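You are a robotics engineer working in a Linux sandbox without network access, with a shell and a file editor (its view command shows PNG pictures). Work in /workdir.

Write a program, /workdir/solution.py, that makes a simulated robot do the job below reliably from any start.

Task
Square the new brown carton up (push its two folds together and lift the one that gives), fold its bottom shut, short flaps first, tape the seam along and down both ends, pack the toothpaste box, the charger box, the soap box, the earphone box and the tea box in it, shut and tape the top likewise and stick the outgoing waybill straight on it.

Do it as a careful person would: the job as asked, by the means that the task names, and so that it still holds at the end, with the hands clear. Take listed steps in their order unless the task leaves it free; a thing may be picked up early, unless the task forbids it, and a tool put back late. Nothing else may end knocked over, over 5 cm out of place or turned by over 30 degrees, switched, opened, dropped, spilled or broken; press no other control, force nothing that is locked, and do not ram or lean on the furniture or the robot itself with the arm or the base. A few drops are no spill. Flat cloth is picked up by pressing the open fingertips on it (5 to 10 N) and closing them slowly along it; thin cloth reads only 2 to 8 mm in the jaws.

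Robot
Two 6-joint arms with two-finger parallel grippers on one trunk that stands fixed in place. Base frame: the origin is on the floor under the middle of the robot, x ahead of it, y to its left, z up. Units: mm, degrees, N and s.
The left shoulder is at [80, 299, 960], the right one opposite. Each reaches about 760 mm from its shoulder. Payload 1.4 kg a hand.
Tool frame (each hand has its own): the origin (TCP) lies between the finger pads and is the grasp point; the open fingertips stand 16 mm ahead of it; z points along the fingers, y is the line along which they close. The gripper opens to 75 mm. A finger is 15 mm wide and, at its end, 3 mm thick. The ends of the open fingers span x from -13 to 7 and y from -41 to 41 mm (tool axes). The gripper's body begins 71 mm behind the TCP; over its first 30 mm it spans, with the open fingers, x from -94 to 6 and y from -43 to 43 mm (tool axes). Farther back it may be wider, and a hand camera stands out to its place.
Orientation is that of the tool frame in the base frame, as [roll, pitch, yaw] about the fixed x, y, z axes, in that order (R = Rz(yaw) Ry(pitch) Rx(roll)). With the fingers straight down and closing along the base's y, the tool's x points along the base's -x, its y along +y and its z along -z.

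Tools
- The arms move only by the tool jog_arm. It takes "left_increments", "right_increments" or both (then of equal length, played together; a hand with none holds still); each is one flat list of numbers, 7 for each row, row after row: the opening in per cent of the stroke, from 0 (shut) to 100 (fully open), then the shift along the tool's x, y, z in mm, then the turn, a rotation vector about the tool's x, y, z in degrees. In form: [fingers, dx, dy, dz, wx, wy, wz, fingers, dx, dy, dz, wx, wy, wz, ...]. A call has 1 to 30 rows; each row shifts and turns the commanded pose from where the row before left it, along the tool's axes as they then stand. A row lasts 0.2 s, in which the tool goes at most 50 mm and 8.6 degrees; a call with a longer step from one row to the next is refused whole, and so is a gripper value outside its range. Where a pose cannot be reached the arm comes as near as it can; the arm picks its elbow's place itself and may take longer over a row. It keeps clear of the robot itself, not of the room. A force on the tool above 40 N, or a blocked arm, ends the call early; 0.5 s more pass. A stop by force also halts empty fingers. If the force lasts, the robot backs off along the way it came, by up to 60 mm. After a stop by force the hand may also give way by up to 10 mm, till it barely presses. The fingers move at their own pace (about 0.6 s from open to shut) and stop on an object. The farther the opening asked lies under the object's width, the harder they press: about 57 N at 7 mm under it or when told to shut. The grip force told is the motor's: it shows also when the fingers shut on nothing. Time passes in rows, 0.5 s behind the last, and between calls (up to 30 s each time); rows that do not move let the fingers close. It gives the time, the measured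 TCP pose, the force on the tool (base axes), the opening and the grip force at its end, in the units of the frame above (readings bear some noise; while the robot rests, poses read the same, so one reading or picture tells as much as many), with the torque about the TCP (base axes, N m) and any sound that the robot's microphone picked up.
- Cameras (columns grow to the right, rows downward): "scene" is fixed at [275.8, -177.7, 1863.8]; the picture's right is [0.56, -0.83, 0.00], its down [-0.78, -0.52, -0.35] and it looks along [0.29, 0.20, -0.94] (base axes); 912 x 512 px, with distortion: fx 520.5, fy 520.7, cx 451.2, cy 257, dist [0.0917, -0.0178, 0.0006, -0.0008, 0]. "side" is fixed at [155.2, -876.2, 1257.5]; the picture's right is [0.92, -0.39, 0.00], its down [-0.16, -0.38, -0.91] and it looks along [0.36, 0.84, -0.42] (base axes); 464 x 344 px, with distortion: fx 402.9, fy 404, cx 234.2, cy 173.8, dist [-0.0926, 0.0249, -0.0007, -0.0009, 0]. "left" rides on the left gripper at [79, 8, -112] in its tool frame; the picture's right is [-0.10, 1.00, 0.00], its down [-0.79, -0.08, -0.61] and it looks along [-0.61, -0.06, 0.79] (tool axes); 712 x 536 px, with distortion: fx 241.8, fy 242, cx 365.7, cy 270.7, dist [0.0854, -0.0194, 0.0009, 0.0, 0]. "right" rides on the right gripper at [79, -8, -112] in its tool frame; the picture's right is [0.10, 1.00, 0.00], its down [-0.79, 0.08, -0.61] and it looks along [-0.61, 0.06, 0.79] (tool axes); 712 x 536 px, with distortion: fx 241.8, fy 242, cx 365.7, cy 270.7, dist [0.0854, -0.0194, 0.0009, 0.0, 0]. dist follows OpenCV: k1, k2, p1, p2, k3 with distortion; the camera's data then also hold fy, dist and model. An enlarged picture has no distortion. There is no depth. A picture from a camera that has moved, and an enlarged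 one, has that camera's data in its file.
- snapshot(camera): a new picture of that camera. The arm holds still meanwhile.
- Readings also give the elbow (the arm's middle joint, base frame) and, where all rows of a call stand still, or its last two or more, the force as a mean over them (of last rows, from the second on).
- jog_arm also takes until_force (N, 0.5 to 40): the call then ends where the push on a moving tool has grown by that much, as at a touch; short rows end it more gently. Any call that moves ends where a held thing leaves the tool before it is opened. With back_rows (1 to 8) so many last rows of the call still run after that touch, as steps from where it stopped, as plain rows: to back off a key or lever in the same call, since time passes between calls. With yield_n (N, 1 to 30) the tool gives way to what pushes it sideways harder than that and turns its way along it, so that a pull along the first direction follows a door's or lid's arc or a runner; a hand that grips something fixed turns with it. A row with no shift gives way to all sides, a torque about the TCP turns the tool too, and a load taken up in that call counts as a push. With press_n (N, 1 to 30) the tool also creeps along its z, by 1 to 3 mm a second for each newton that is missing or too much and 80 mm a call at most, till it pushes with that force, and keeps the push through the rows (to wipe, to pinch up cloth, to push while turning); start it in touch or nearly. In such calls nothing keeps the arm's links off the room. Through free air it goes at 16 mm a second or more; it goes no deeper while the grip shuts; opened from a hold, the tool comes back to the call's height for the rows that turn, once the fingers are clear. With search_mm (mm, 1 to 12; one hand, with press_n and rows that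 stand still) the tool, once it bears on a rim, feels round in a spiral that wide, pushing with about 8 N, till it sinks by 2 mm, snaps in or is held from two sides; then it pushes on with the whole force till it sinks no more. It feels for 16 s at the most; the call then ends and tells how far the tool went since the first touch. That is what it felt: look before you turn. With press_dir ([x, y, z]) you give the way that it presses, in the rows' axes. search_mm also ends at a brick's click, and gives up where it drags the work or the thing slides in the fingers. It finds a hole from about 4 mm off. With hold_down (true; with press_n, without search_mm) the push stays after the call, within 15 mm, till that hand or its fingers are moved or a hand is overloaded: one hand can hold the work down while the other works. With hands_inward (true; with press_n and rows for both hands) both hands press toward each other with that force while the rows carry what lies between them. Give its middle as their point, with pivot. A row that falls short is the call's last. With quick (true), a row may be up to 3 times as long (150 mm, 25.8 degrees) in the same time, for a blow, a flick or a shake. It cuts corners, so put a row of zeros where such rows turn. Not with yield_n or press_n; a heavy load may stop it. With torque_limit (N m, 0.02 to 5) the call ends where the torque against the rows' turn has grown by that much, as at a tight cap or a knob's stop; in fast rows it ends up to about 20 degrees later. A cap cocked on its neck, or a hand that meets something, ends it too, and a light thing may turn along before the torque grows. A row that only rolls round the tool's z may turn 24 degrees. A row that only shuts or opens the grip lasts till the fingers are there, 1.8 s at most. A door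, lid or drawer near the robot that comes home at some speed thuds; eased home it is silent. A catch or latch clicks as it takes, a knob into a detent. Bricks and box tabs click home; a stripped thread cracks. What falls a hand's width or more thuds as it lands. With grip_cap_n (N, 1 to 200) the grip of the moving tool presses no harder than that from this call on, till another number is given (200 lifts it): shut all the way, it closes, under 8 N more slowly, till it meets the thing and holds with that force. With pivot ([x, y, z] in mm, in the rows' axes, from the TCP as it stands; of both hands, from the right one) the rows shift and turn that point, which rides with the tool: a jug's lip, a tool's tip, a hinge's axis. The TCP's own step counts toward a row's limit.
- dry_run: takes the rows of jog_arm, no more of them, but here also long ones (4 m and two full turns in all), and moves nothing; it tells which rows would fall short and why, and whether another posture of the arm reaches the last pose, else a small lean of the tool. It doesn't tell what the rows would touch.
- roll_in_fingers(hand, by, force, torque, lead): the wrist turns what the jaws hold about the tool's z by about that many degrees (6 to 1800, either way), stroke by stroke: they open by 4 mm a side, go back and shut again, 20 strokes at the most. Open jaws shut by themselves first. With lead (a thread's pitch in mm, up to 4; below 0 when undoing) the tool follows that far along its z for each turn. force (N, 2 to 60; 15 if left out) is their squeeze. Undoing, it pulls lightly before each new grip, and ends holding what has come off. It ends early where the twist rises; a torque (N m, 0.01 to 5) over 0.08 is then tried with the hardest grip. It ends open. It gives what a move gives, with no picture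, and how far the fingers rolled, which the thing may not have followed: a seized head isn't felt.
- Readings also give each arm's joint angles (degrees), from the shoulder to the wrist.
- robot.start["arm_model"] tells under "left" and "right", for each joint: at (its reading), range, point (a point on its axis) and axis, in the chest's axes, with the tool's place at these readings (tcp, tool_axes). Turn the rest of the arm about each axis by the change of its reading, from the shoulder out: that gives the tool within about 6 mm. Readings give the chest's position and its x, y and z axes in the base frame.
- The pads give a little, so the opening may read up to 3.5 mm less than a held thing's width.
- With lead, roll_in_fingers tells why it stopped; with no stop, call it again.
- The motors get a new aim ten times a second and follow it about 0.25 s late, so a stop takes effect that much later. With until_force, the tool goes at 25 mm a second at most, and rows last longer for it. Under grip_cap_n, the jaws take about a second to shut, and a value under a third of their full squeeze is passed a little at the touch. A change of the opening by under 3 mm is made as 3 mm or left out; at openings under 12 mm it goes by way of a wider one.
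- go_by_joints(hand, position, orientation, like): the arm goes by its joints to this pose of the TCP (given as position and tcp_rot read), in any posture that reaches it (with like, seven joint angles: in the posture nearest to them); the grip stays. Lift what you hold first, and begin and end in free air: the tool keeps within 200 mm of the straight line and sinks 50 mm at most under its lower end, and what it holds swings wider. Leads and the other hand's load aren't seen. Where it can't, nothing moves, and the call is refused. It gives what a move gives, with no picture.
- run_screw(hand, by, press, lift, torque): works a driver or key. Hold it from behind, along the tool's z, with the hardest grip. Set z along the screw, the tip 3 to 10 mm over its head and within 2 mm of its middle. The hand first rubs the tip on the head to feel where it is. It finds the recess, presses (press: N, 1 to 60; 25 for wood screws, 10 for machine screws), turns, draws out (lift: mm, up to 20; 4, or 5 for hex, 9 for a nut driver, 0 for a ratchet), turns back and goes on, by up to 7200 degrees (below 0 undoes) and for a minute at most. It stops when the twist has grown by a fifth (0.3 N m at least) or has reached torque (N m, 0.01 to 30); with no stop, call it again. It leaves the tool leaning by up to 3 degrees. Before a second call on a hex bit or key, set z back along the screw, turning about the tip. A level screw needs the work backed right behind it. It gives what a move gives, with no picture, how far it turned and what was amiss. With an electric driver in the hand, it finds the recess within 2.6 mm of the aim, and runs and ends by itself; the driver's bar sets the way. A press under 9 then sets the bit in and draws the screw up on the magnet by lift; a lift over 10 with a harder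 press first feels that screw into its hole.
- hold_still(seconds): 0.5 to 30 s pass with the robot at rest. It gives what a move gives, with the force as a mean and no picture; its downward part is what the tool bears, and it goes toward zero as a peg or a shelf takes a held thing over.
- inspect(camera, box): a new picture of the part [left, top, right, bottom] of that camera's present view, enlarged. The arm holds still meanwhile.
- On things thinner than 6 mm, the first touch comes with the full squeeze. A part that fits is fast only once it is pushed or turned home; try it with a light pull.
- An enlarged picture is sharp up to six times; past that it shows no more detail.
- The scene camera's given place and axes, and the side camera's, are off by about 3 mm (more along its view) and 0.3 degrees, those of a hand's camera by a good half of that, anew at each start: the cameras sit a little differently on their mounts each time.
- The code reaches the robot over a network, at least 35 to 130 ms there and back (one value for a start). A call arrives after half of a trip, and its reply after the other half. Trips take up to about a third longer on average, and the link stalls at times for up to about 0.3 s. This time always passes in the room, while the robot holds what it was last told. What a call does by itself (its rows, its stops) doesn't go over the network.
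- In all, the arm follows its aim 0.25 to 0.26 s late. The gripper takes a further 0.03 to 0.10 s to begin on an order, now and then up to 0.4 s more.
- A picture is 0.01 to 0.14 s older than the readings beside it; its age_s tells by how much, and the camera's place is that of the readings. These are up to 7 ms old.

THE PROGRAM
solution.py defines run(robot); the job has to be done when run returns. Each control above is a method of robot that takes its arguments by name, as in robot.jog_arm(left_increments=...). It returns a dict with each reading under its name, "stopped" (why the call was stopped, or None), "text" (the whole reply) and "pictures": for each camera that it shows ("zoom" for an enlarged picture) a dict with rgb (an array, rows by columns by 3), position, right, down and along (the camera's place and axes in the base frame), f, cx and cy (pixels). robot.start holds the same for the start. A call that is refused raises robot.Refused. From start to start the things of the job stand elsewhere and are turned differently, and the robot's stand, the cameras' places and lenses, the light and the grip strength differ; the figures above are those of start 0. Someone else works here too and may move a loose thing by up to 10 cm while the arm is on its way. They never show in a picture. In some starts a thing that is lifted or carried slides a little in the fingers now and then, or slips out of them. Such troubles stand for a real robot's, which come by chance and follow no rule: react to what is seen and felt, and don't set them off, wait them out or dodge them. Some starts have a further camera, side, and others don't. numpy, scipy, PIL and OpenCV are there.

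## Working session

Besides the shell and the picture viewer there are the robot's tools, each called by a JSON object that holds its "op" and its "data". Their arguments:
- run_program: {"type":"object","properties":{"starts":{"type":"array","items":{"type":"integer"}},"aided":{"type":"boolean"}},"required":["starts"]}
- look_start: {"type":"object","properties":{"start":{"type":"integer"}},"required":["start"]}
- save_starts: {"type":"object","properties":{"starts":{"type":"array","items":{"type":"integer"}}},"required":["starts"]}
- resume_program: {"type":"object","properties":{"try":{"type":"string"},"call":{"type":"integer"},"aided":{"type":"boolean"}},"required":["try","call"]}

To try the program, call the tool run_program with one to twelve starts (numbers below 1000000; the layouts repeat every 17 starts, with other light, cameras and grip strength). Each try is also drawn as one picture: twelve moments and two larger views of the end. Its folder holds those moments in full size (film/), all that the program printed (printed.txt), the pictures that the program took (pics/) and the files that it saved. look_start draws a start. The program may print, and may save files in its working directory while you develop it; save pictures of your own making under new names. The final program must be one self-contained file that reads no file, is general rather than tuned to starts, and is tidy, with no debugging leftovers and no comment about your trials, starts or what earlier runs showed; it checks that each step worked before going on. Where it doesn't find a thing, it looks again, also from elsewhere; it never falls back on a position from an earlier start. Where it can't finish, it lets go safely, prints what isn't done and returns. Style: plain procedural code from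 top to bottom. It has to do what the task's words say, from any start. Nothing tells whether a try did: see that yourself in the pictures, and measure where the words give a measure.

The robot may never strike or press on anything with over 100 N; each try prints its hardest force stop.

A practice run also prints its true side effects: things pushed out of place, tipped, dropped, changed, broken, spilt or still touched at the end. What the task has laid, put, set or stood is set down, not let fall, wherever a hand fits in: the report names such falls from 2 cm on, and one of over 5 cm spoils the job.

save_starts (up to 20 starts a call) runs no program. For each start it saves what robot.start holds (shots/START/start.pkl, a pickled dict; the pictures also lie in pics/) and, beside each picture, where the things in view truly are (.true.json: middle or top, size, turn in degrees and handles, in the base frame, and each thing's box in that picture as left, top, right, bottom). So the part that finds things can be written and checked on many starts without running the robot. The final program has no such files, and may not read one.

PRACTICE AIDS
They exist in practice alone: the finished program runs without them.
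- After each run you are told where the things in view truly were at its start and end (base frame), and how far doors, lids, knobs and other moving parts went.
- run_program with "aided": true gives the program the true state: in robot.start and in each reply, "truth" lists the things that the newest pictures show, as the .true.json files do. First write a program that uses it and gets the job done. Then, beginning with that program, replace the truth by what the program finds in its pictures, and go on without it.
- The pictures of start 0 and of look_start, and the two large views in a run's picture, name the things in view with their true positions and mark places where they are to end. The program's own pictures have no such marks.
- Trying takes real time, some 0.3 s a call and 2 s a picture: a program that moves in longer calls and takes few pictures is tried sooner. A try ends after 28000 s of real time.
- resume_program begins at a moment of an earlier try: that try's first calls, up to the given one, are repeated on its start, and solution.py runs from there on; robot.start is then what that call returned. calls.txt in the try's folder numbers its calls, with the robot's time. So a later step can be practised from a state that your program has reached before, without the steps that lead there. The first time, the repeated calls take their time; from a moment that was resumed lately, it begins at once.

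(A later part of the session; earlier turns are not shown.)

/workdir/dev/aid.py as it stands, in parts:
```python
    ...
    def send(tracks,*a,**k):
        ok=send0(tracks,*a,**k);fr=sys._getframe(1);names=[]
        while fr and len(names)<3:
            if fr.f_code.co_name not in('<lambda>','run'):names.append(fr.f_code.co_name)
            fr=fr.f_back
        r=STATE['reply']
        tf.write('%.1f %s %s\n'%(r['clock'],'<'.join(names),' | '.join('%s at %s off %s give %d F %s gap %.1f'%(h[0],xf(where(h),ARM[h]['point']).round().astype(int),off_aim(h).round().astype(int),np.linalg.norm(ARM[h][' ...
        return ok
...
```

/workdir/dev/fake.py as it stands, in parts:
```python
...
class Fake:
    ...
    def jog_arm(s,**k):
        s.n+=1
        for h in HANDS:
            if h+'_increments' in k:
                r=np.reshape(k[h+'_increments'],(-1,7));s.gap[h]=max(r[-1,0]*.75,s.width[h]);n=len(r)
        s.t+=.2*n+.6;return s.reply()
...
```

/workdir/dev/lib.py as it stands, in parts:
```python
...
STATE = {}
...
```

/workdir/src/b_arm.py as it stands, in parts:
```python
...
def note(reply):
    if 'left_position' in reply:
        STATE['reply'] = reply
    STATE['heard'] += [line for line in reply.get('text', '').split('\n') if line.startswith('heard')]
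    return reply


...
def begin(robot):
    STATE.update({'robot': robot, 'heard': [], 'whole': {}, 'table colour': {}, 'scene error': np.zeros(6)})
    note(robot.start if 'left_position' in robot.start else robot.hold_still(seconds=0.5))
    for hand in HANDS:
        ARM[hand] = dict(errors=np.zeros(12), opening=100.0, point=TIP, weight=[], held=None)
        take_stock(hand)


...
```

View /workdir/view/m.png

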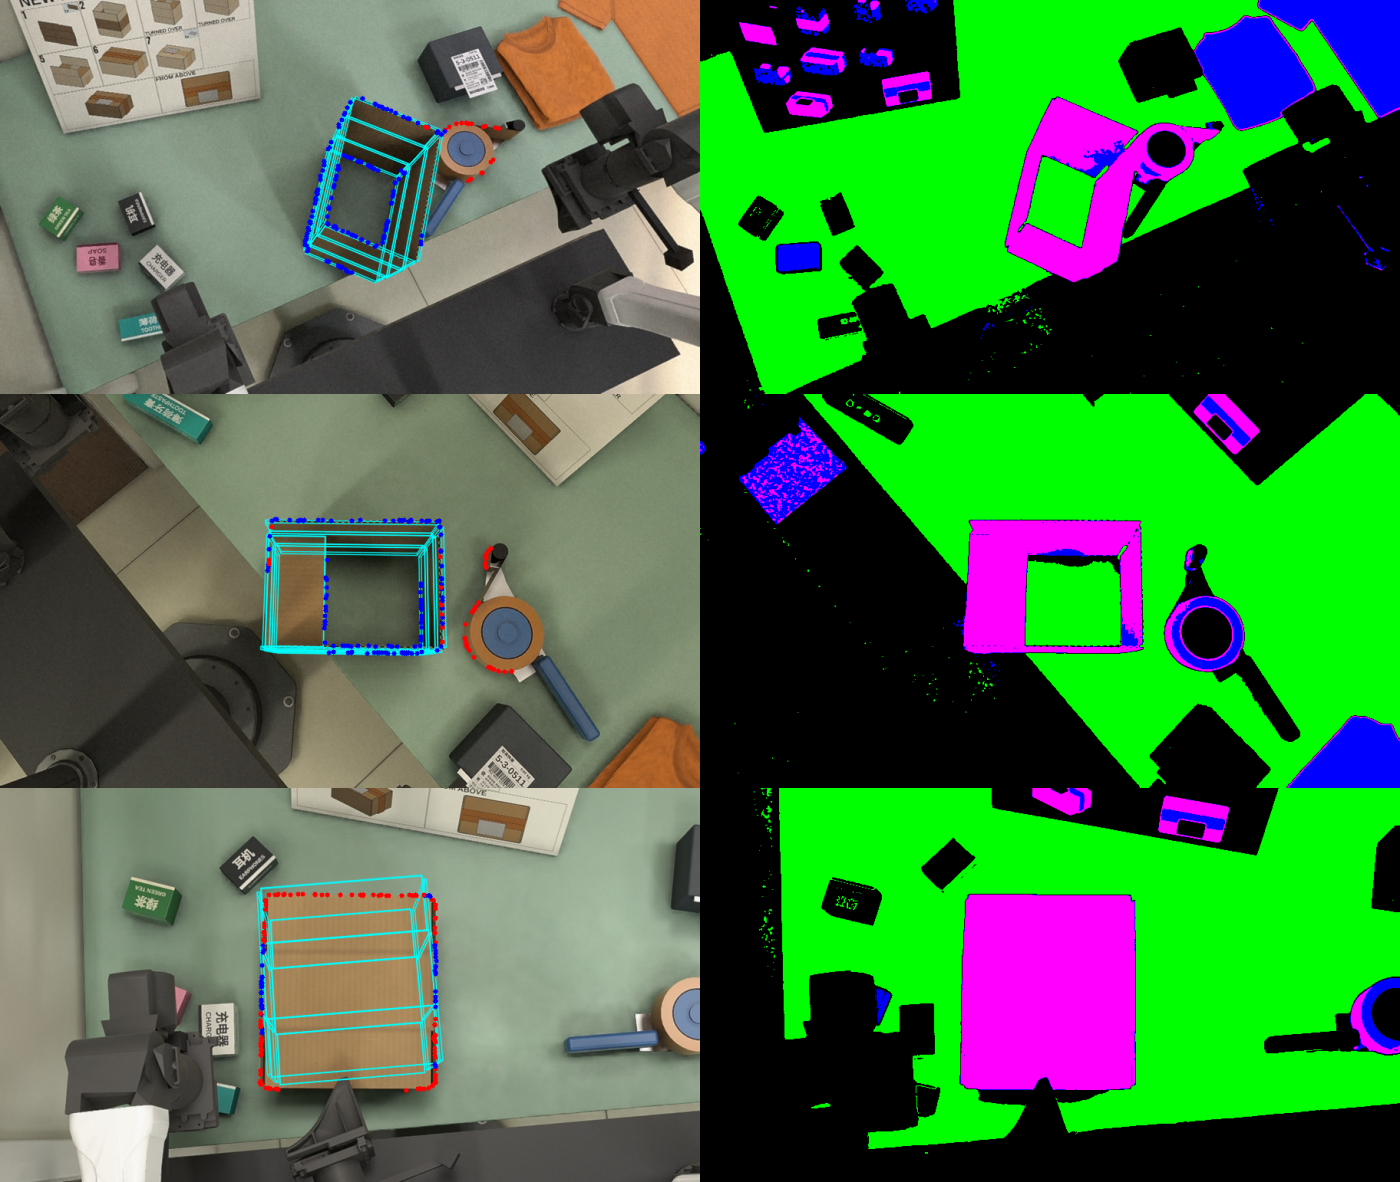

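```bash
cd /workdir && grep -h "cut short" runs/111_start{34,37,40}/log.txt | cut -c1-200; grep -n -B5 -A3 CUT runs/111_start40/trace.txt | head -10 | cut -c1-220; echo; grep -B5 -A5 CUT runs/111_start37/trace.txt | cut -c1-220; tail -n 9 runs/111_start37/log.txt | cut -c1-150;  tail -n 5 runs/111_start41/trace.txt | cut -c1-150; sed -n '/STEP 1/,$p' runs/111_start41/log.txt | grep -v reach | cut -c1-140 | head -20
```

```text
cut short: ['left hand out of reach, approached as far as the arm can: row 13 (row 13: the arm would meet the other arm; short by 4.0 mm and 0.0 degrees)']
cut short: stopped in row 2 (left hand): the force on the tool passed its limit at 40 N (the readings are from after the stop); the commanded pose is now the measured one
cut short: stopped in row 3 (left hand): the arm was blocked; the commanded pose is now the measured one
cut short: stopped in row 8 (left hand): the force on the tool passed its limit at 40 N (the readings are from after the stop); the commanded pose is now the measured one
cut short: stopped in row 1 (left hand): the arm was blocked (forearm on something outside); the commanded pose is now the measured one
78-210.0 follow<push_folds_together<square_up l at [367 204 811] off [ -9 -68  35] give 4 F [ 0  0 -1] gap 0.0 | r at [392 -80 752] off [ 0 26  2] give 56 F [  0 -13  14] gap 0.0
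79-213.1 follow<push_folds_together<square_up l at [366 223 772] off [-11 -49  16] give 7 F [-2 -1  2] gap 0.0 | r at [395 -11 831] off [ 3 84 25] give 9 F [-2  0 -3] gap 0.0
80-218.0 follow<push_folds_together<square_up l at [367 240 761] off [ -9 -31   9] give 29 F [-1 -4  6] gap 0.0 | r at [384  83 899] off [-1 26 10] give 4 F [-6 -5 -1] gap 0.0
81-220.0 follow<push_folds_together<square_up l at [381 204 764] off [ 2 -8  0] give 0 F [1 2 0] gap 0.0 | r at [388  23 895] off [ 0 26  7] give 6 F [8 5 2] gap 0.0
82-224.9 follow<push_folds_together<square_up l at [378 265 780] off [  1  13 -13] give 8 F [ 0 -2 -2] gap 0.0 | r at [ 394 -172  863] off [-1 -1 -1] give 8 F [-1  0 -3] gap 0.0
83:227.3 travel<bring<push_folds_together l at [374 328 780] off [0 0 0] give 0 F [0 0 0] gap 0.0 CUT
84-228.9 travel<bring<push_folds_together r at [384 -42 764] off [-3  2 -7] give 7 F [-6 -5  1] gap 0.0
85-229.6 settle<bring<push_folds_together r at [386 -47 766] off [-2 -3 -6] give 17 F [ 3  1 -2] gap 0.0
86-230.4 settle<bring<push_folds_together r at [388 -45 772] off [ 1 -1  0] give 17 F [ 4  4 -4] gap 0.0
87-234.0 follow<push_folds_together<square_up l at [378 317 769] off [  4 -25  18] give 18 F [ 0 -2  6] gap 0.0 | r at [388 -16 753] off [ 1 20  3] give 15 F [-3 -5  2] gap 0.0

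228.8 follow<push_folds_together<square_up l at [376 101 767] off [-3 -9  3] give 9 F [-2  2 -1] gap 0.0 | r at [383 -88 892] off [-2 17  4] give 7 F [2 0 0] gap 0.0
233.7 follow<push_folds_together<square_up l at [375 149 792] off [-2  0 -1] give 9 F [ 0 -1 -2] gap 0.0 | r at [ 388 -274  862] off [-1  0 -3] give 10 F [-2  2 -3] gap 0.0
236.4 travel<bring<bend_past_square l at [373 123 773] off [1 0 2] give 1 F [3 0 0] gap 0.0
238.7 travel<bring<bend_past_square r at [ 383 -209  888] off [ 0 -1  0] give 4 F [ 3 -1  1] gap 40.0
240.0 follow<bend_past_square<square_up l at [370 123 756] off [-3  4  8] give 11 F [-8  9 19] gap 0.0 | r at [ 382 -207  856] off [-1  0 -3] give 4 F [ 0 -1  2] gap 40.0
241.0 follow<bend_past_square<square_up l at [370 123 757] off [0 0 0] give 0 F [0 1 1] gap 0.0 | r at [ 381 -204  856] off [0 0 0] give 0 F [0 0 0] gap 40.0 CUT
242.7 follow<bend_past_square<square_up l at [370 178 818] off [ 0 -1  0] give 7 F [-1 -2 -4] gap 0.0
245.5 travel<park<bend_past_square l at [201 299 994] off [-2 -1  0] give 4 F [ 0 -2 -3] gap 0.0
251.3 follow<bend_past_square<square_up r at [364  -3 830] off [ -9 -17 -18] give 9 F [-3 -4  1] gap 40.1
266.9 follow<bend_past_square<square_up r at [ 379 -124  941] off [ 0 -1  0] give 7 F [-1  0 -2] gap 40.0
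269.1 travel<park<bend_past_square r at [ 205 -300  995] off [2 0 1] give 3 F [-2 -1 -2] gap 40.0
  found [384.  31.] 90.6 54.6 [0. 0. 0. 0. 0. 0. 0. 0.] 0.34
  found [383.  41.] 90.3 60.1 [0. 0. 0. 0. 0. 0. 0. 0.] 0.26
  found [351.  90.] 85.7 99.4 [0. 0. 0. 0. 0. 0. 0. 0.] 0.32
  found [383. 151.] 87.3 29.9 [0. 0. 0. 0. 0. 0. 0. 0.] 0.72
squared th 29.7 [379 150 791] az 87 xz 0 Z [-100    6    0] fl [0 0 0 0] [-1 -1  0] [ 2  1 -1] give 5 5
saved s2 at 296.2
STEP 2 stand it bottom up
pinch the flap -2 (15, -1, 0)
Stopped: no room to pinch the flap. Not done: stand it bottom up; fold the short bottom flaps; fold the long bottom flaps; tape the bottom; turn the c
252.2 travel<stand_up<quiet r at [234 146 923] off [1 0 6] give 7 F [ 0 -1  3] gap 36.9
252.9 settle<stand_up<quiet r at [233 147 920] off [1 1 4] give 13 F [0 1 3] gap 36.9
253.7 settle<stand_up<quiet r at [233 147 919] off [1 1 2] give 6 F [0 4 0] gap 36.9
254.5 settle<stand_up<quiet r at [233 149 917] off [0 2 1] give 5 F [ 1 -2  0] gap 36.9
255.4 settle<stand_up<quiet r at [232 148 917] off [0 1 0] give 5 F [0 1 2] gap 36.9
STEP 1 square the carton up
lay the carton 69 [375.   31.8  90. ]
press on the carton 26 40
press on the carton 26 40
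dragged th 2.0 [342  44 756] az 82 xz 0 Z [-99  14   0] fl [0 0 0 0] [-10   5  -2] [-25   3   3] give 11 34
dragged th 2.0 [371  38 756] az 87 xz 0 Z [-100    6    0] fl [0 0 0 0] [-1  4 -2] [-14   0   2] give 12 37
  found [367.  35.] 87.7 2.0 [0. 0. 0. 0. 0. 0. 0. 0.] 1.0
slid th 2.0 [372  37 756] az 88 xz 0 Z [-100    3    0] fl [0 0 0 0] [ 0  3 -1] [-1  0 -1] give 8 9
left up th 2.0 [381 107 756] az 88 xz 0 Z [-100    3    0] fl [0 0 0 0] [-20 -68  42] [12 75  0] give 9 7
right up 11 th 2.0 [384 116 756] az 89 xz 0 Z [-100    2    0] fl [0 0 0 0] [-19 -55  32] [19 82 26] give 6 9
open th 2.0 [383 116 756] az 89 xz 0 Z [-100    2    0] fl [0 0 0 0] [ -6 -18   9] [ 7 27  9] give 4 5
  found [376.  40.] 87.6 6.3 [0. 0. 0. 0. 0. 0. 0. 0.] 0.67
  found [379. 115.] 88.2 4.5 [0. 0. 0. 0. 0. 0. 0. 0.] 0.94
rests th 2.0 [383 116 756] az 89 xz -0 Z [-100    2    0] fl [0 0 0 0] [-2 -2  0] [-1  2  0] give 7 8
left up th 9.5 [383 119 771] az 89 xz 13 Z [-100    2    0] fl [0 0 0 0] [  4 -11   6] [ 1 11 -2] give 89 77
right up 13 th 28.3 [383 122 790] az 91 xz 2 Z [-100   -1    0] fl [0 0 0 0] [ -2 -12   0] [ 8 10  7] give 54 87
open th 106.4 [382 145 837] az 89 xz 6 Z [-100    2   -1] fl [0 0 0 0] [ 0 -8  0] [ 1 15  2] give 16 18
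  found [377.  81.] 88.2 49.3 [0. 0. 0. 0. 0. 0. 0. 0.] 1.0
rests th 48.3 [382  83 810] az 89 xz -0 Z [-100    2    0] fl [0 0 0 0] [ 2  1 -2] [-1  2 -1] give 8 9
square th 103.7 [384 154 829] az 89 xz 2 Z [-100    1    0] fl [0 0 0 0] [5 3 0] [1 9 8] give 16 54
```

```bash
cd /workdir && for s in 34 35 36 37 38 39 40 41; do echo "-- $s"; grep -A1 "bring<push_folds" runs/111_start$s/trace.txt | grep -m1 "follow<push" | cut -d' ' -f3- | cut -c1-160; grep -m1 "follow<drag" runs/111_start$s/trace.txt | cut -d' ' -f3- | cut -c1-160; done; grep -m4 "follow<push" runs/111_start40/trace.txt | cut -d' ' -f3- | cut -c1-160;  grep -m4 "follow<push" runs/111_start36/trace.txt | cut -d' ' -f3- | cut -c1-160
```

```text
-- 34
l at [397 206 753] off [-1  1  1] give 16 F [0 7 4] gap 0.0 | r at [ 414 -161  751] off [ 2 13  1] give 18 F [-2 -5  4] gap 0.0
l at [482 132 762] off [-3  3  1] give 57 F [-2  2 15] gap 0.0 | r at [570 -85 766] off [2 0 5] give 70 F [-5 -1 12] gap 0.0
-- 35
l at [377 235 753] off [-2 -5  2] give 9 F [0 4 3] gap 0.0 | r at [ 376 -135  749] off [-1  2 -1] give 27 F [-3 -8  4] gap 0.0
l at [555 176 762] off [-2  1  0] give 52 F [ 0  0 10] gap 0.0 | r at [506 -47 765] off [2 2 4] give 58 F [ 1 -1 13] gap 0.0
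-- 36
l at [409 232 755] off [-2 -5  4] give 14 F [4 7 4] gap 0.0 | r at [ 407 -134  751] off [-1  7  1] give 23 F [-3 -7  5] gap 0.0
l at [498 195 763] off [-3  1  2] give 49 F [-5  1 14] gap 0.0 | r at [496 -37 766] off [0 0 4] give 70 F [-1 -1 15] gap 0.0
-- 37
l at [377 168 752] off [ 0 -1  1] give 13 F [-2  6  3] gap 0.0 | r at [ 384 -201  749] off [-4  8 -1] give 21 F [-3 -5  1] gap 0.0
l at [354  62 764] off [-1 -1  3] give 46 F [ 0  2 14] gap 0.0 | r at [ 426 -157  762] off [-3 -3  1] give 46 F [-2  0 14] gap 0.0
-- 38
l at [377 205 753] off [-2 -4  2] give 13 F [0 5 2] gap 0.0 | r at [ 383 -163  750] off [-3  6  1] give 25 F [-3 -6  5] gap 0.0
l at [386 131 761] off [-1  1 -1] give 45 F [-3  3 15] gap 0.0 | r at [445 -92 768] off [5 2 7] give 64 F [-1  1 12] gap 0.0
-- 39
l at [341 172 748] off [-4  1 -3] give 15 F [3 6 0] gap 0.0 | r at [ 343 -199  750] off [-2  8  0] give 22 F [-5 -7  4] gap 0.0
-- 40
l at [377 178 762] off [  1 -18  10] give 8 F [-2 -1  4] gap 0.0 | r at [ 391 -159  751] off [-1 23  2] give 10 F [-4 -1  2] gap 0.0
l at [389 102 765] off [-1  0  4] give 57 F [-3  1 16] gap 0.0 | r at [ 457 -118  766] off [0 0 5] give 59 F [-2 -2 11] gap 0.0
-- 41
l at [371 208 758] off [ -4 -14   7] give 6 F [4 3 0] gap 0.0 | r at [ 361 -140  748] off [ 2 16 -2] give 13 F [-4 -5  3] gap 0.0
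l at [353 157 761] off [-1  1 -1] give 37 F [-1  1 13] gap 0.0 | r at [317 -71 764] off [-2  0  3] give 48 F [-2 -2 19] gap 0.0
l at [377 178 762] off [  1 -18  10] give 8 F [-2 -1  4] gap 0.0 | r at [ 391 -159  751] off [-1 23  2] give 10 F [-4 -1  2] gap 0.0
l at [368 137 787] off [ -8 -60  36] give 3 F [-1  1  1] gap 0.0 | r at [ 392 -122  752] off [ 1 60  2] give 23 F [-2 -6  7] gap 0.0
l at [368 131 818] off [ -8 -65  42] give 9 F [-3  0 -1] gap 0.0 | r at [ 393 -119  752] off [ 1 63  2] give 21 F [ 0 -6  7] gap 0.0
l at [367 143 786] off [ -9 -53  30] give 5 F [-2 -1  3] gap 0.0 | r at [393 -93 825] off [ 2 78 19] give 7 F [ 0  0 -2] gap 0.0
l at [409 232 755] off [-2 -5  4] give 14 F [4 7 4] gap 0.0 | r at [ 407 -134  751] off [-1  7  1] give 23 F [-3 -7  5] gap 0.0
l at [407 228 757] off [ -4 -10   5] give 65 F [ 1 19  3] gap 0.0 | r at [ 407 -131  750] off [-2 10  1] give 69 F [ -3 -17  12] gap 0.0
l at [407 227 780] off [ -4 -11   4] give 75 F [-1 18 -1] gap 0.0 | r at [ 407 -131  750] off [-2 10  1] give 69 F [ -5 -17  13] gap 0.0
l at [403 228 758] off [ -8 -10   2] give 49 F [-2 11  1] gap 0.0 | r at [ 410 -118  814] off [ 2 12  8] give 72 F [ -4 -16   1] gap 0.0
```

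```bash
cd /workdir && grep -n "241\.[01] s\|234\.[0-9] s\|233\.[0-9] s" runs/111_start37/calls.txt; ls runs/111_start37/pics | grep png | sed -n '/^1[6-9]/p' | tr '\n' ' '; ls runs/111_start37/film
```

```text
169:169 233.7 s jog_arm
170:170 233.8 s inspect
171:171 234.1 s snapshot
172:172 234.1 s snapshot
176:176 241.0 s jog_arm
177:177 241.1 s snapshot
178:178 241.1 s snapshot
167_zoom.png 172_scene.png 173_side.png 175_scene.png 176_side.png 180_zoom.png 185_scene.png 186_side.png 188_scene.png 189_side.png 192_scene.png 193_side.png 195_zoom.png 196_scene.png 197_side.png 00_0s.png
01_22s.png
02_45s.png
03_74s.png
04_103s.png
05_129s.png
06_163s.png
07_180s.png
08_204s.png
09_222s.png
10_251s.png
11_298s.png
```

```bash
cd /workdir && ls runs/111_start37/pics | grep png | sed -n '/^19[8-9]\|^20/p' | tr '\n' ' '; f=($(ls runs/111_start37/pics/20*_s*.png)); python3 - "${f[@]:0:2}" <<'E'
import sys,cv2,numpy as np
ims=[cv2.imread(f) for f in sys.argv[1:]]
ims=[cv2.resize(i,(int(i.shape[1]*600/i.shape[0]),600),interpolation=cv2.INTER_CUBIC) for i in ims]
cv2.imwrite('view/m.png',np.hstack([ims[0][:,150:950],ims[1]]))
E
```

```text
202_scene.png 203_side.png 207_scene.png 208_side.png 
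```

View /workdir/view/m.png

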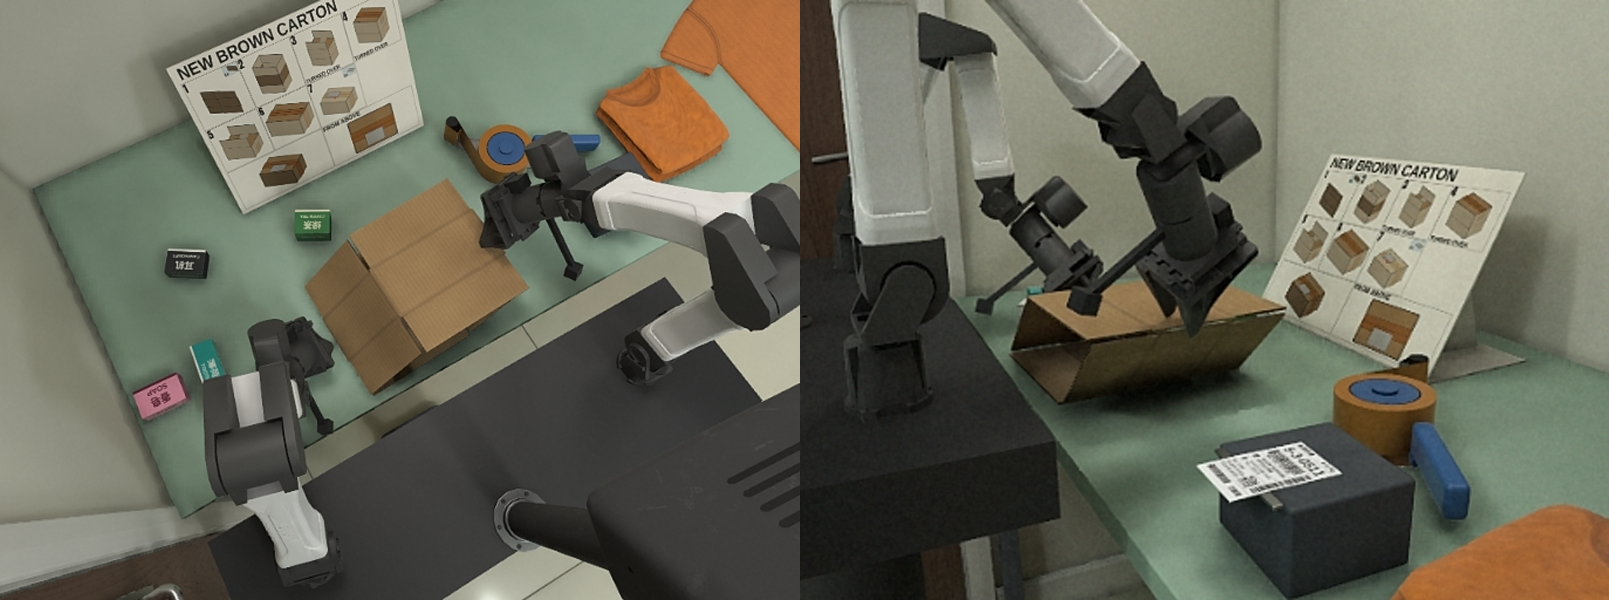

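```bash
cd /workdir && grep -B2 -A3 CUT runs/111_start34/trace.txt | cut -c1-215; grep -h "near \|again\|  gap" runs/111_start34/log.txt | grep -v "^near" | cut -c1-60 | paste -sd'|' | sed 's/  near //g; s/ box//g; s/  */ /g' | fold -w 230; grep -h "near \|again\|  gap" runs/111_start38/log.txt | grep -v "^near" | cut -c1-60 | paste -sd'|' | sed 's/  near //g; s/ box//g; s/  */ /g'| fold -w 230; tail -n 8 runs/111_start34/log.txt | cut -c1-170
```

```text
1318.1 follow<roll<lay_tape r at [462 -77 870] off [ 1 -2  0] give 38 F [5 0 6] gap 21.8 | l at [377  -1 852] off [-11  10 -11] give 120 F [-2  2 22] gap 52.5
1319.6 follow<roll<lay_tape r at [444 -62 870] off [ 0 -1  0] give 41 F [5 1 6] gap 21.8 | l at [377  -1 852] off [-11  10 -11] give 120 F [-3  2 21] gap 52.5
1323.1 follow<hold_lid<lay_tape l at [389 -12 902] off [0 0 0] give 0 F [ 0  1 -2] gap 52.9 CUT
1325.8 travel<hold_lid<lay_tape l at [416  50 915] off [0 0 9] give 11 F [-6  0 -1] gap 0.0
1326.5 settle<hold_lid<lay_tape l at [420  50 906] off [3 0 0] give 12 F [-4  0  0] gap 0.0
1327.3 settle<hold_lid<lay_tape l at [420  48 907] off [ 3 -2  1] give 8 F [ 5 -1  0] gap 0.0
gun 0.73 [-2. -5.] 0|gun 0.5 [1. 5.] -1|gun 0.03 [-128. -13.] -3| gap 21.8 [3.3 0. 1.8]|gun 0.61 [ 0. -7.] -1|gun 0.44 [ 2. -0.] 0|gun 0.36 [ 1. -1.] 1| gap 21.8 [-0.4 0.4 -1.2]|toothpaste 0.64 [ 2. -3.] 0|toothpaste 0.56 [-3. 1.]
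 -1|toothpaste 0.41 [-5. 1.] 1| gap 39.6 [ 0.2 0.3 -0.5]|charger 0.67 [2. 1.] 0|charger 0.15 [-56. -70.] 70|again pick|charger 0.72 [ 1. -3.] 0|charger 0.13 [-56. -76.] 77|charger 0.29 [-57. -57.] -48| gap 51.3 [-0.6 -0.2 -2.5]|so
ap 0.6 [0. 5.] -1|soap 0.39 [-16. 8.] 0|again pick|soap 0.65 [ 2. -2.] 0|soap 0.43 [-16. 8.] 0|soap 0.3 [-24. 29.] 49| gap 51.7 [-0.4 -1. -2.5]|earphone 0.75 [ 1. -1.] 0|earphone 0.41 [ 33. -23.] 7|again pick|earphone 0.72 [1. 2.]
 0|earphone 0.43 [ 33. -22.] 6|earphone 0.13 [-103. 23.] 75| gap 47.4 [ 1.1 0.2 -1.2]|earphone 0.65 [-0. -2.] 0|earphone 0.64 [-4. -5.] -1|earphone 0.58 [ 1. -3.] -1| gap 47.3 [-0.2 -0.3 -0.9]|tea 0.66 [-2. -2.] -2|tea 0.47 [3. 1.
] -1|again pick|tea 0.64 [6. 0.] 1|tea 0.46 [-14. -12.] -90|tea 0.13 [ 4. 122.] 78| gap 51.2 [ 1.7 -1.9 1.4]|tea 0.66 [4. 2.] 1|tea 0.41 [ 5. -0.] 0|tea 0.27 [-12. 32.] -84| gap 48.1 [-0.6 -0.4 -0.4]|gun 0.61 [-1. -1.] -1|gun 0.44
 [-0. -1.] 0|gun 0.42 [-0. -2.] 1| gap 21.8 [ 0.9 -1.3 -0.1]|gun 0.6 [12. 2.] 8|gun 0.46 [7. 3.] 1|gun 0.02 [-1. 6.] -1| gap 21.9 [-1. 0.9 -0.8]|feeder 0.66 [-4. -8.] -1
gun 0.64 [-2. -5.] 1|gun 0.66 [ 1. -1.] 0|gun 0.43 [1. 6.] 0|gun 0.03 [-77. -84.] 60| gap 21.8 [ 2.6 -0.1 1.3]|gun 0.63 [-3. 2.] 0|gun 0.51 [1. 3.] 0|gun 0.35 [ 1. -1.] 0| gap 21.8 [-3. -0.7 -2.6]|toothpaste 0.63 [-1. 7.] 0|toothp
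aste 0.5 [ 0. -4.] 0|toothpaste 0.37 [ 0. -49.] 0| gap 39.4 [-1.1 -0.2 0.6]|charger 0.8 [2. 2.] 0|charger 0.72 [ 0. -2.] -1|charger 0.51 [ 9. -13.] 90| gap 51.3 [1.4 0.1 3. ]|soap 0.74 [-1. 4.] -1|soap 0.6 [ 1. -3.] 1|soap 0.34 [ 
11. -23.] -2| gap 51.7 [-0.5 0.6 -0.1]|earphone 0.66 [1. 4.] 0|earphone 0.69 [-0. -2.] 0|earphone 0.65 [ 0. -1.] -1| gap 47.9 [-2.3 -0.9 -2.1]|tea 0.7 [2. 4.] 0|tea 0.53 [ 23. -48.] 2|again pick|tea 0.67 [ 30. -30.] 1
  label [-0.9  0.3  0.9 -0.2] 0.96
press on the label 45 58
  found [430.  23.] 62.1 91.9 [90. 90. 90. 90. 90. 90. 90. 90.] 0.98
rest th 92.4 [436  28 802] az 63 xz -0 Z [  0   0 100] fl [91 90 90 90] [-2 -1  4] [-4  0  4] give 6 3
  label [-0.8  0.8 -0.1  0.3] 1.0
labelled th 92.4 [436  28 802] az 63 xz -0 Z [  0   0 100] fl [91 90 90 90] [-2 -1  4] [-4  0  4] give 6 3
saved s13 at 1562.4
Done.
```

View /workdir/runs/111_start34/film.png

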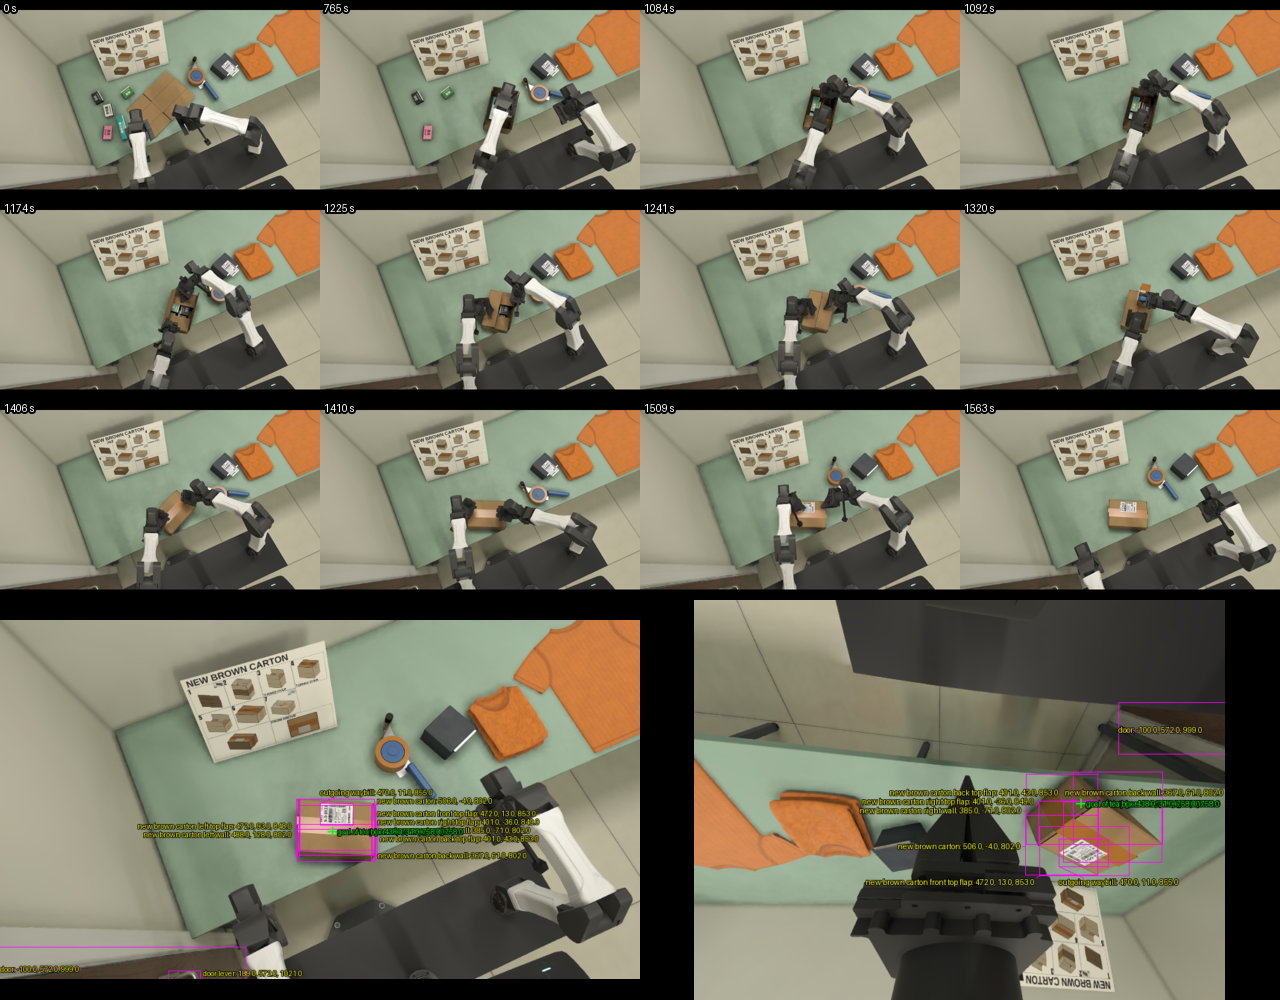

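```bash
cd /workdir
cat > solution.py <<'E'
import sys; sys.path.insert(0,'/workdir/dev')
from aid import *
def run(robot):
    begin(robot)
    def j(tag,rows,**k):
        r=note(robot.jog_arm(left_increments=[v for row in rows for v in [100,*row]],**k))
        print(tag,r['left_position'],r['left_tcp_rot'],r['stopped'],[l for l in r['text'].split('\n') if 'reach' in l or 'command' in l])
    j('null',[[0]*6])
    j('up',[[0,0,-20,0,0,0]]*12)
    j('null',[[0]*6])
    j('down',[[0,0,20,0,0,0]]*2)
    j('up2',[[0,0,-20,0,0,0]]*6+[[0,0,20,0,0,0]]*6)
    p,o=STATE['reply']['left_position'],STATE['reply']['left_tcp_rot']
    r=note(robot.go_by_joints(hand='left',position=p,orientation=o));print('gbj',r['left_position'],r['left_tcp_rot'],r['clock'],r['text'][:200])
    r=robot.dry_run(left_increments=[100,0,0,-400,0,0,0]);print(r['text'][:600],list(r))
E
```

```text
(no output)
```

{"op": "run_program", "data": {"starts": [0], "aided": true}}

```text
start 0: the program ran to its end; ended at 6 s after 7 calls; force stops 0; side effects: none; picture: runs/112_start0/film.png
truly, at the start (base frame, mm): new brown carton middle [505.0, 99.0, 752.0], turned -68.0 degrees; toothpaste box middle [484.0, 305.0, 767.0], turned -7.0 degrees; new brown carton inside top [463.0, 82.0, 828.0], turned -68.0 degrees; charger box middle [617.0, 342.0, 767.0], turned -9.0 degrees; soap box middle [493.0, 398.0, 765.0], turned 154.0 degrees; earphone box middle [725.0, 379.0, 764.0], turned 6.0 degrees; tea box middle [676.0, 196.0, 770.0], turned 105.0 degrees; outgoing waybill middle [545.0, -448.0, 825.0], turned -69.0 degrees; new brown carton front bottom flap middle [422.0, 66.0, 752.0], turned to 0.0 degrees (shut 90.0, open 0.0); new brown carton left bottom flap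 middle [413.0, 100.0, 758.0], turned to 0.0 degrees (shut 90.0, open 0.0); new brown carton back bottom flap middle [478.0, -74.0, 761.0], turned to 0.0 degrees (shut 90.0, open 0.0); new brown carton left wall middle [492.0, 131.0, 758.0], turned to 2.0 degrees (shut 90.0, open 0.0); new brown carton right bottom flap middle [495.0, -105.0, 754.0], turned to -0.0 degrees (shut 90.0, open 0.0); door lever middle [189.0, 572.0, 1021.0], turned to -0.0 degrees (shut 0.0, open 40.0); new brown carton left top flap middle [571.0, 163.0, 758.0], turned to 0.0 degrees (shut 90.0, open 0.0); new brown carton back wall middle [560.0, -41.0, 761.0], turned to 178.0 degrees (shut 90.0, open 0.0)
truly, at the end (base frame, mm): new brown carton middle [505.0, 99.0, 752.0], turned -68.0 degrees; toothpaste box middle [484.0, 305.0, 767.0], turned -7.0 degrees; new brown carton inside top [463.0, 82.0, 828.0], turned -68.0 degrees; charger box middle [617.0, 342.0, 767.0], turned -9.0 degrees; soap box middle [493.0, 398.0, 765.0], turned 154.0 degrees; earphone box middle [725.0, 379.0, 764.0], turned 6.0 degrees; tea box middle [676.0, 196.0, 770.0], turned 105.0 degrees; outgoing waybill middle [545.0, -448.0, 825.0], turned -69.0 degrees; new brown carton front bottom flap middle [422.0, 66.0, 752.0], turned to 0.0 degrees (shut 90.0, open 0.0); new brown carton left bottom flap middle [413.0, 100.0, 758.0], turned to 0.0 degrees (shut 90.0, open 0.0); new brown carton back bottom flap middle [478.0, -74.0, 761.0], turned to 0.0 degrees (shut 90.0, open 0.0); new brown carton right bottom flap middle [495.0, -105.0, 754.0], turned to -0.0 degrees (shut 90.0, open 0.0); door lever middle [189.0, 572.0, 1021.0], turned to -0.0 degrees (shut 0.0, open 40.0); new brown carton left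 wall middle [492.0, 131.0, 758.0], turned to 2.0 degrees (shut 90.0, open 0.0); new brown carton back wall middle [560.0, -41.0, 761.0], turned to 178.0 degrees (shut 90.0, open 0.0); new brown carton left top flap middle [571.0, 163.0, 758.0], turned to 0.0 degrees (shut 90.0, open 0.0)
truly, parts that move: new brown carton front bottom flap turns from 90 (shut) to 0 (open) degrees: 0 at the start, 0 to 0 on the way, 0 at the end; new brown carton left bottom flap turns from 90 (shut) to 0 (open) degrees: 0 at the start, 0 to 0 on the way, 0 at the end; new brown carton back bottom flap turns from 90 (shut) to 0 (open) degrees: 0 at the start, 0 to 0 on the way, 0 at the end; new brown carton left wall turns from 90 (shut) to 0 (open) degrees: 2 at the start, 2 to 2 on the way, 2 at the end; new brown carton right bottom flap turns from 90 (shut) to 0 (open) degrees: -0 at the start, -0 to -0 on the way, -0 at the end; door lever turns from 0 (shut) to 40 (open) degrees: -0 at the start, -0 to -0 on the way, -0 at the end; new brown carton left top flap turns from 90 (shut) to 0 (open) degrees: 0 at the start, 0 to 0 on the way, 0 at the end; new brown carton back wall turns from 90 (shut) to 0 (open) degrees: 178 at the start, 178 to 178 on the way, 178 at the end
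null [321.8, 281.6, 965.1] [-179.5, 0.6, 179.9] None []
up [321.1, 282.2, 1034.2] [-179.5, 1.3, 180.0] None ['left hand out of reach, approached as far as the arm can: row 4 (row 4: joint 4 at its end (1 is at the shoulder); short by 11.0 mm and 0.0 degrees)']
null [321.3, 282.2, 1034.2] [-179.5, 1.3, 180.0] None []
down [320.9, 282.3, 995.1] [-179.6, 0.0, 180.0] None []
up2 [320.4, 282.6, 1033.2] [-179.5, 1.1, 180.0] None ['left hand out of reach, approached as far as the arm can: row 3 (row 3: joint 4 at its end (1 is at the shoulder); short by 20.0 mm and 0.0 degrees)']
gbj [320.9, 282.4, 1033.1] [-179.5, 1.2, 180.0] 6.0 clock: 6.0
left_position: [320.9, 282.4, 1033.1]
left_tcp_rot: [-179.5, 1.2, 180.0]
left_contact_force: [-0.6, 0.2, 0.1]
left_wrist_torque: [0.0, 0.0, 0.02]
left_finger_gap: 75.0
left_grip_force: 0.1

left hand would fall short: row 1 (row 1: joint 4 at its end (1 is at the shoulder); short by 397.0 mm and 0.0 degrees; no clear posture reaches the last pose from here) ['stopped', 'text', 'left hand would fall short', 'truth', 'pictures']
```

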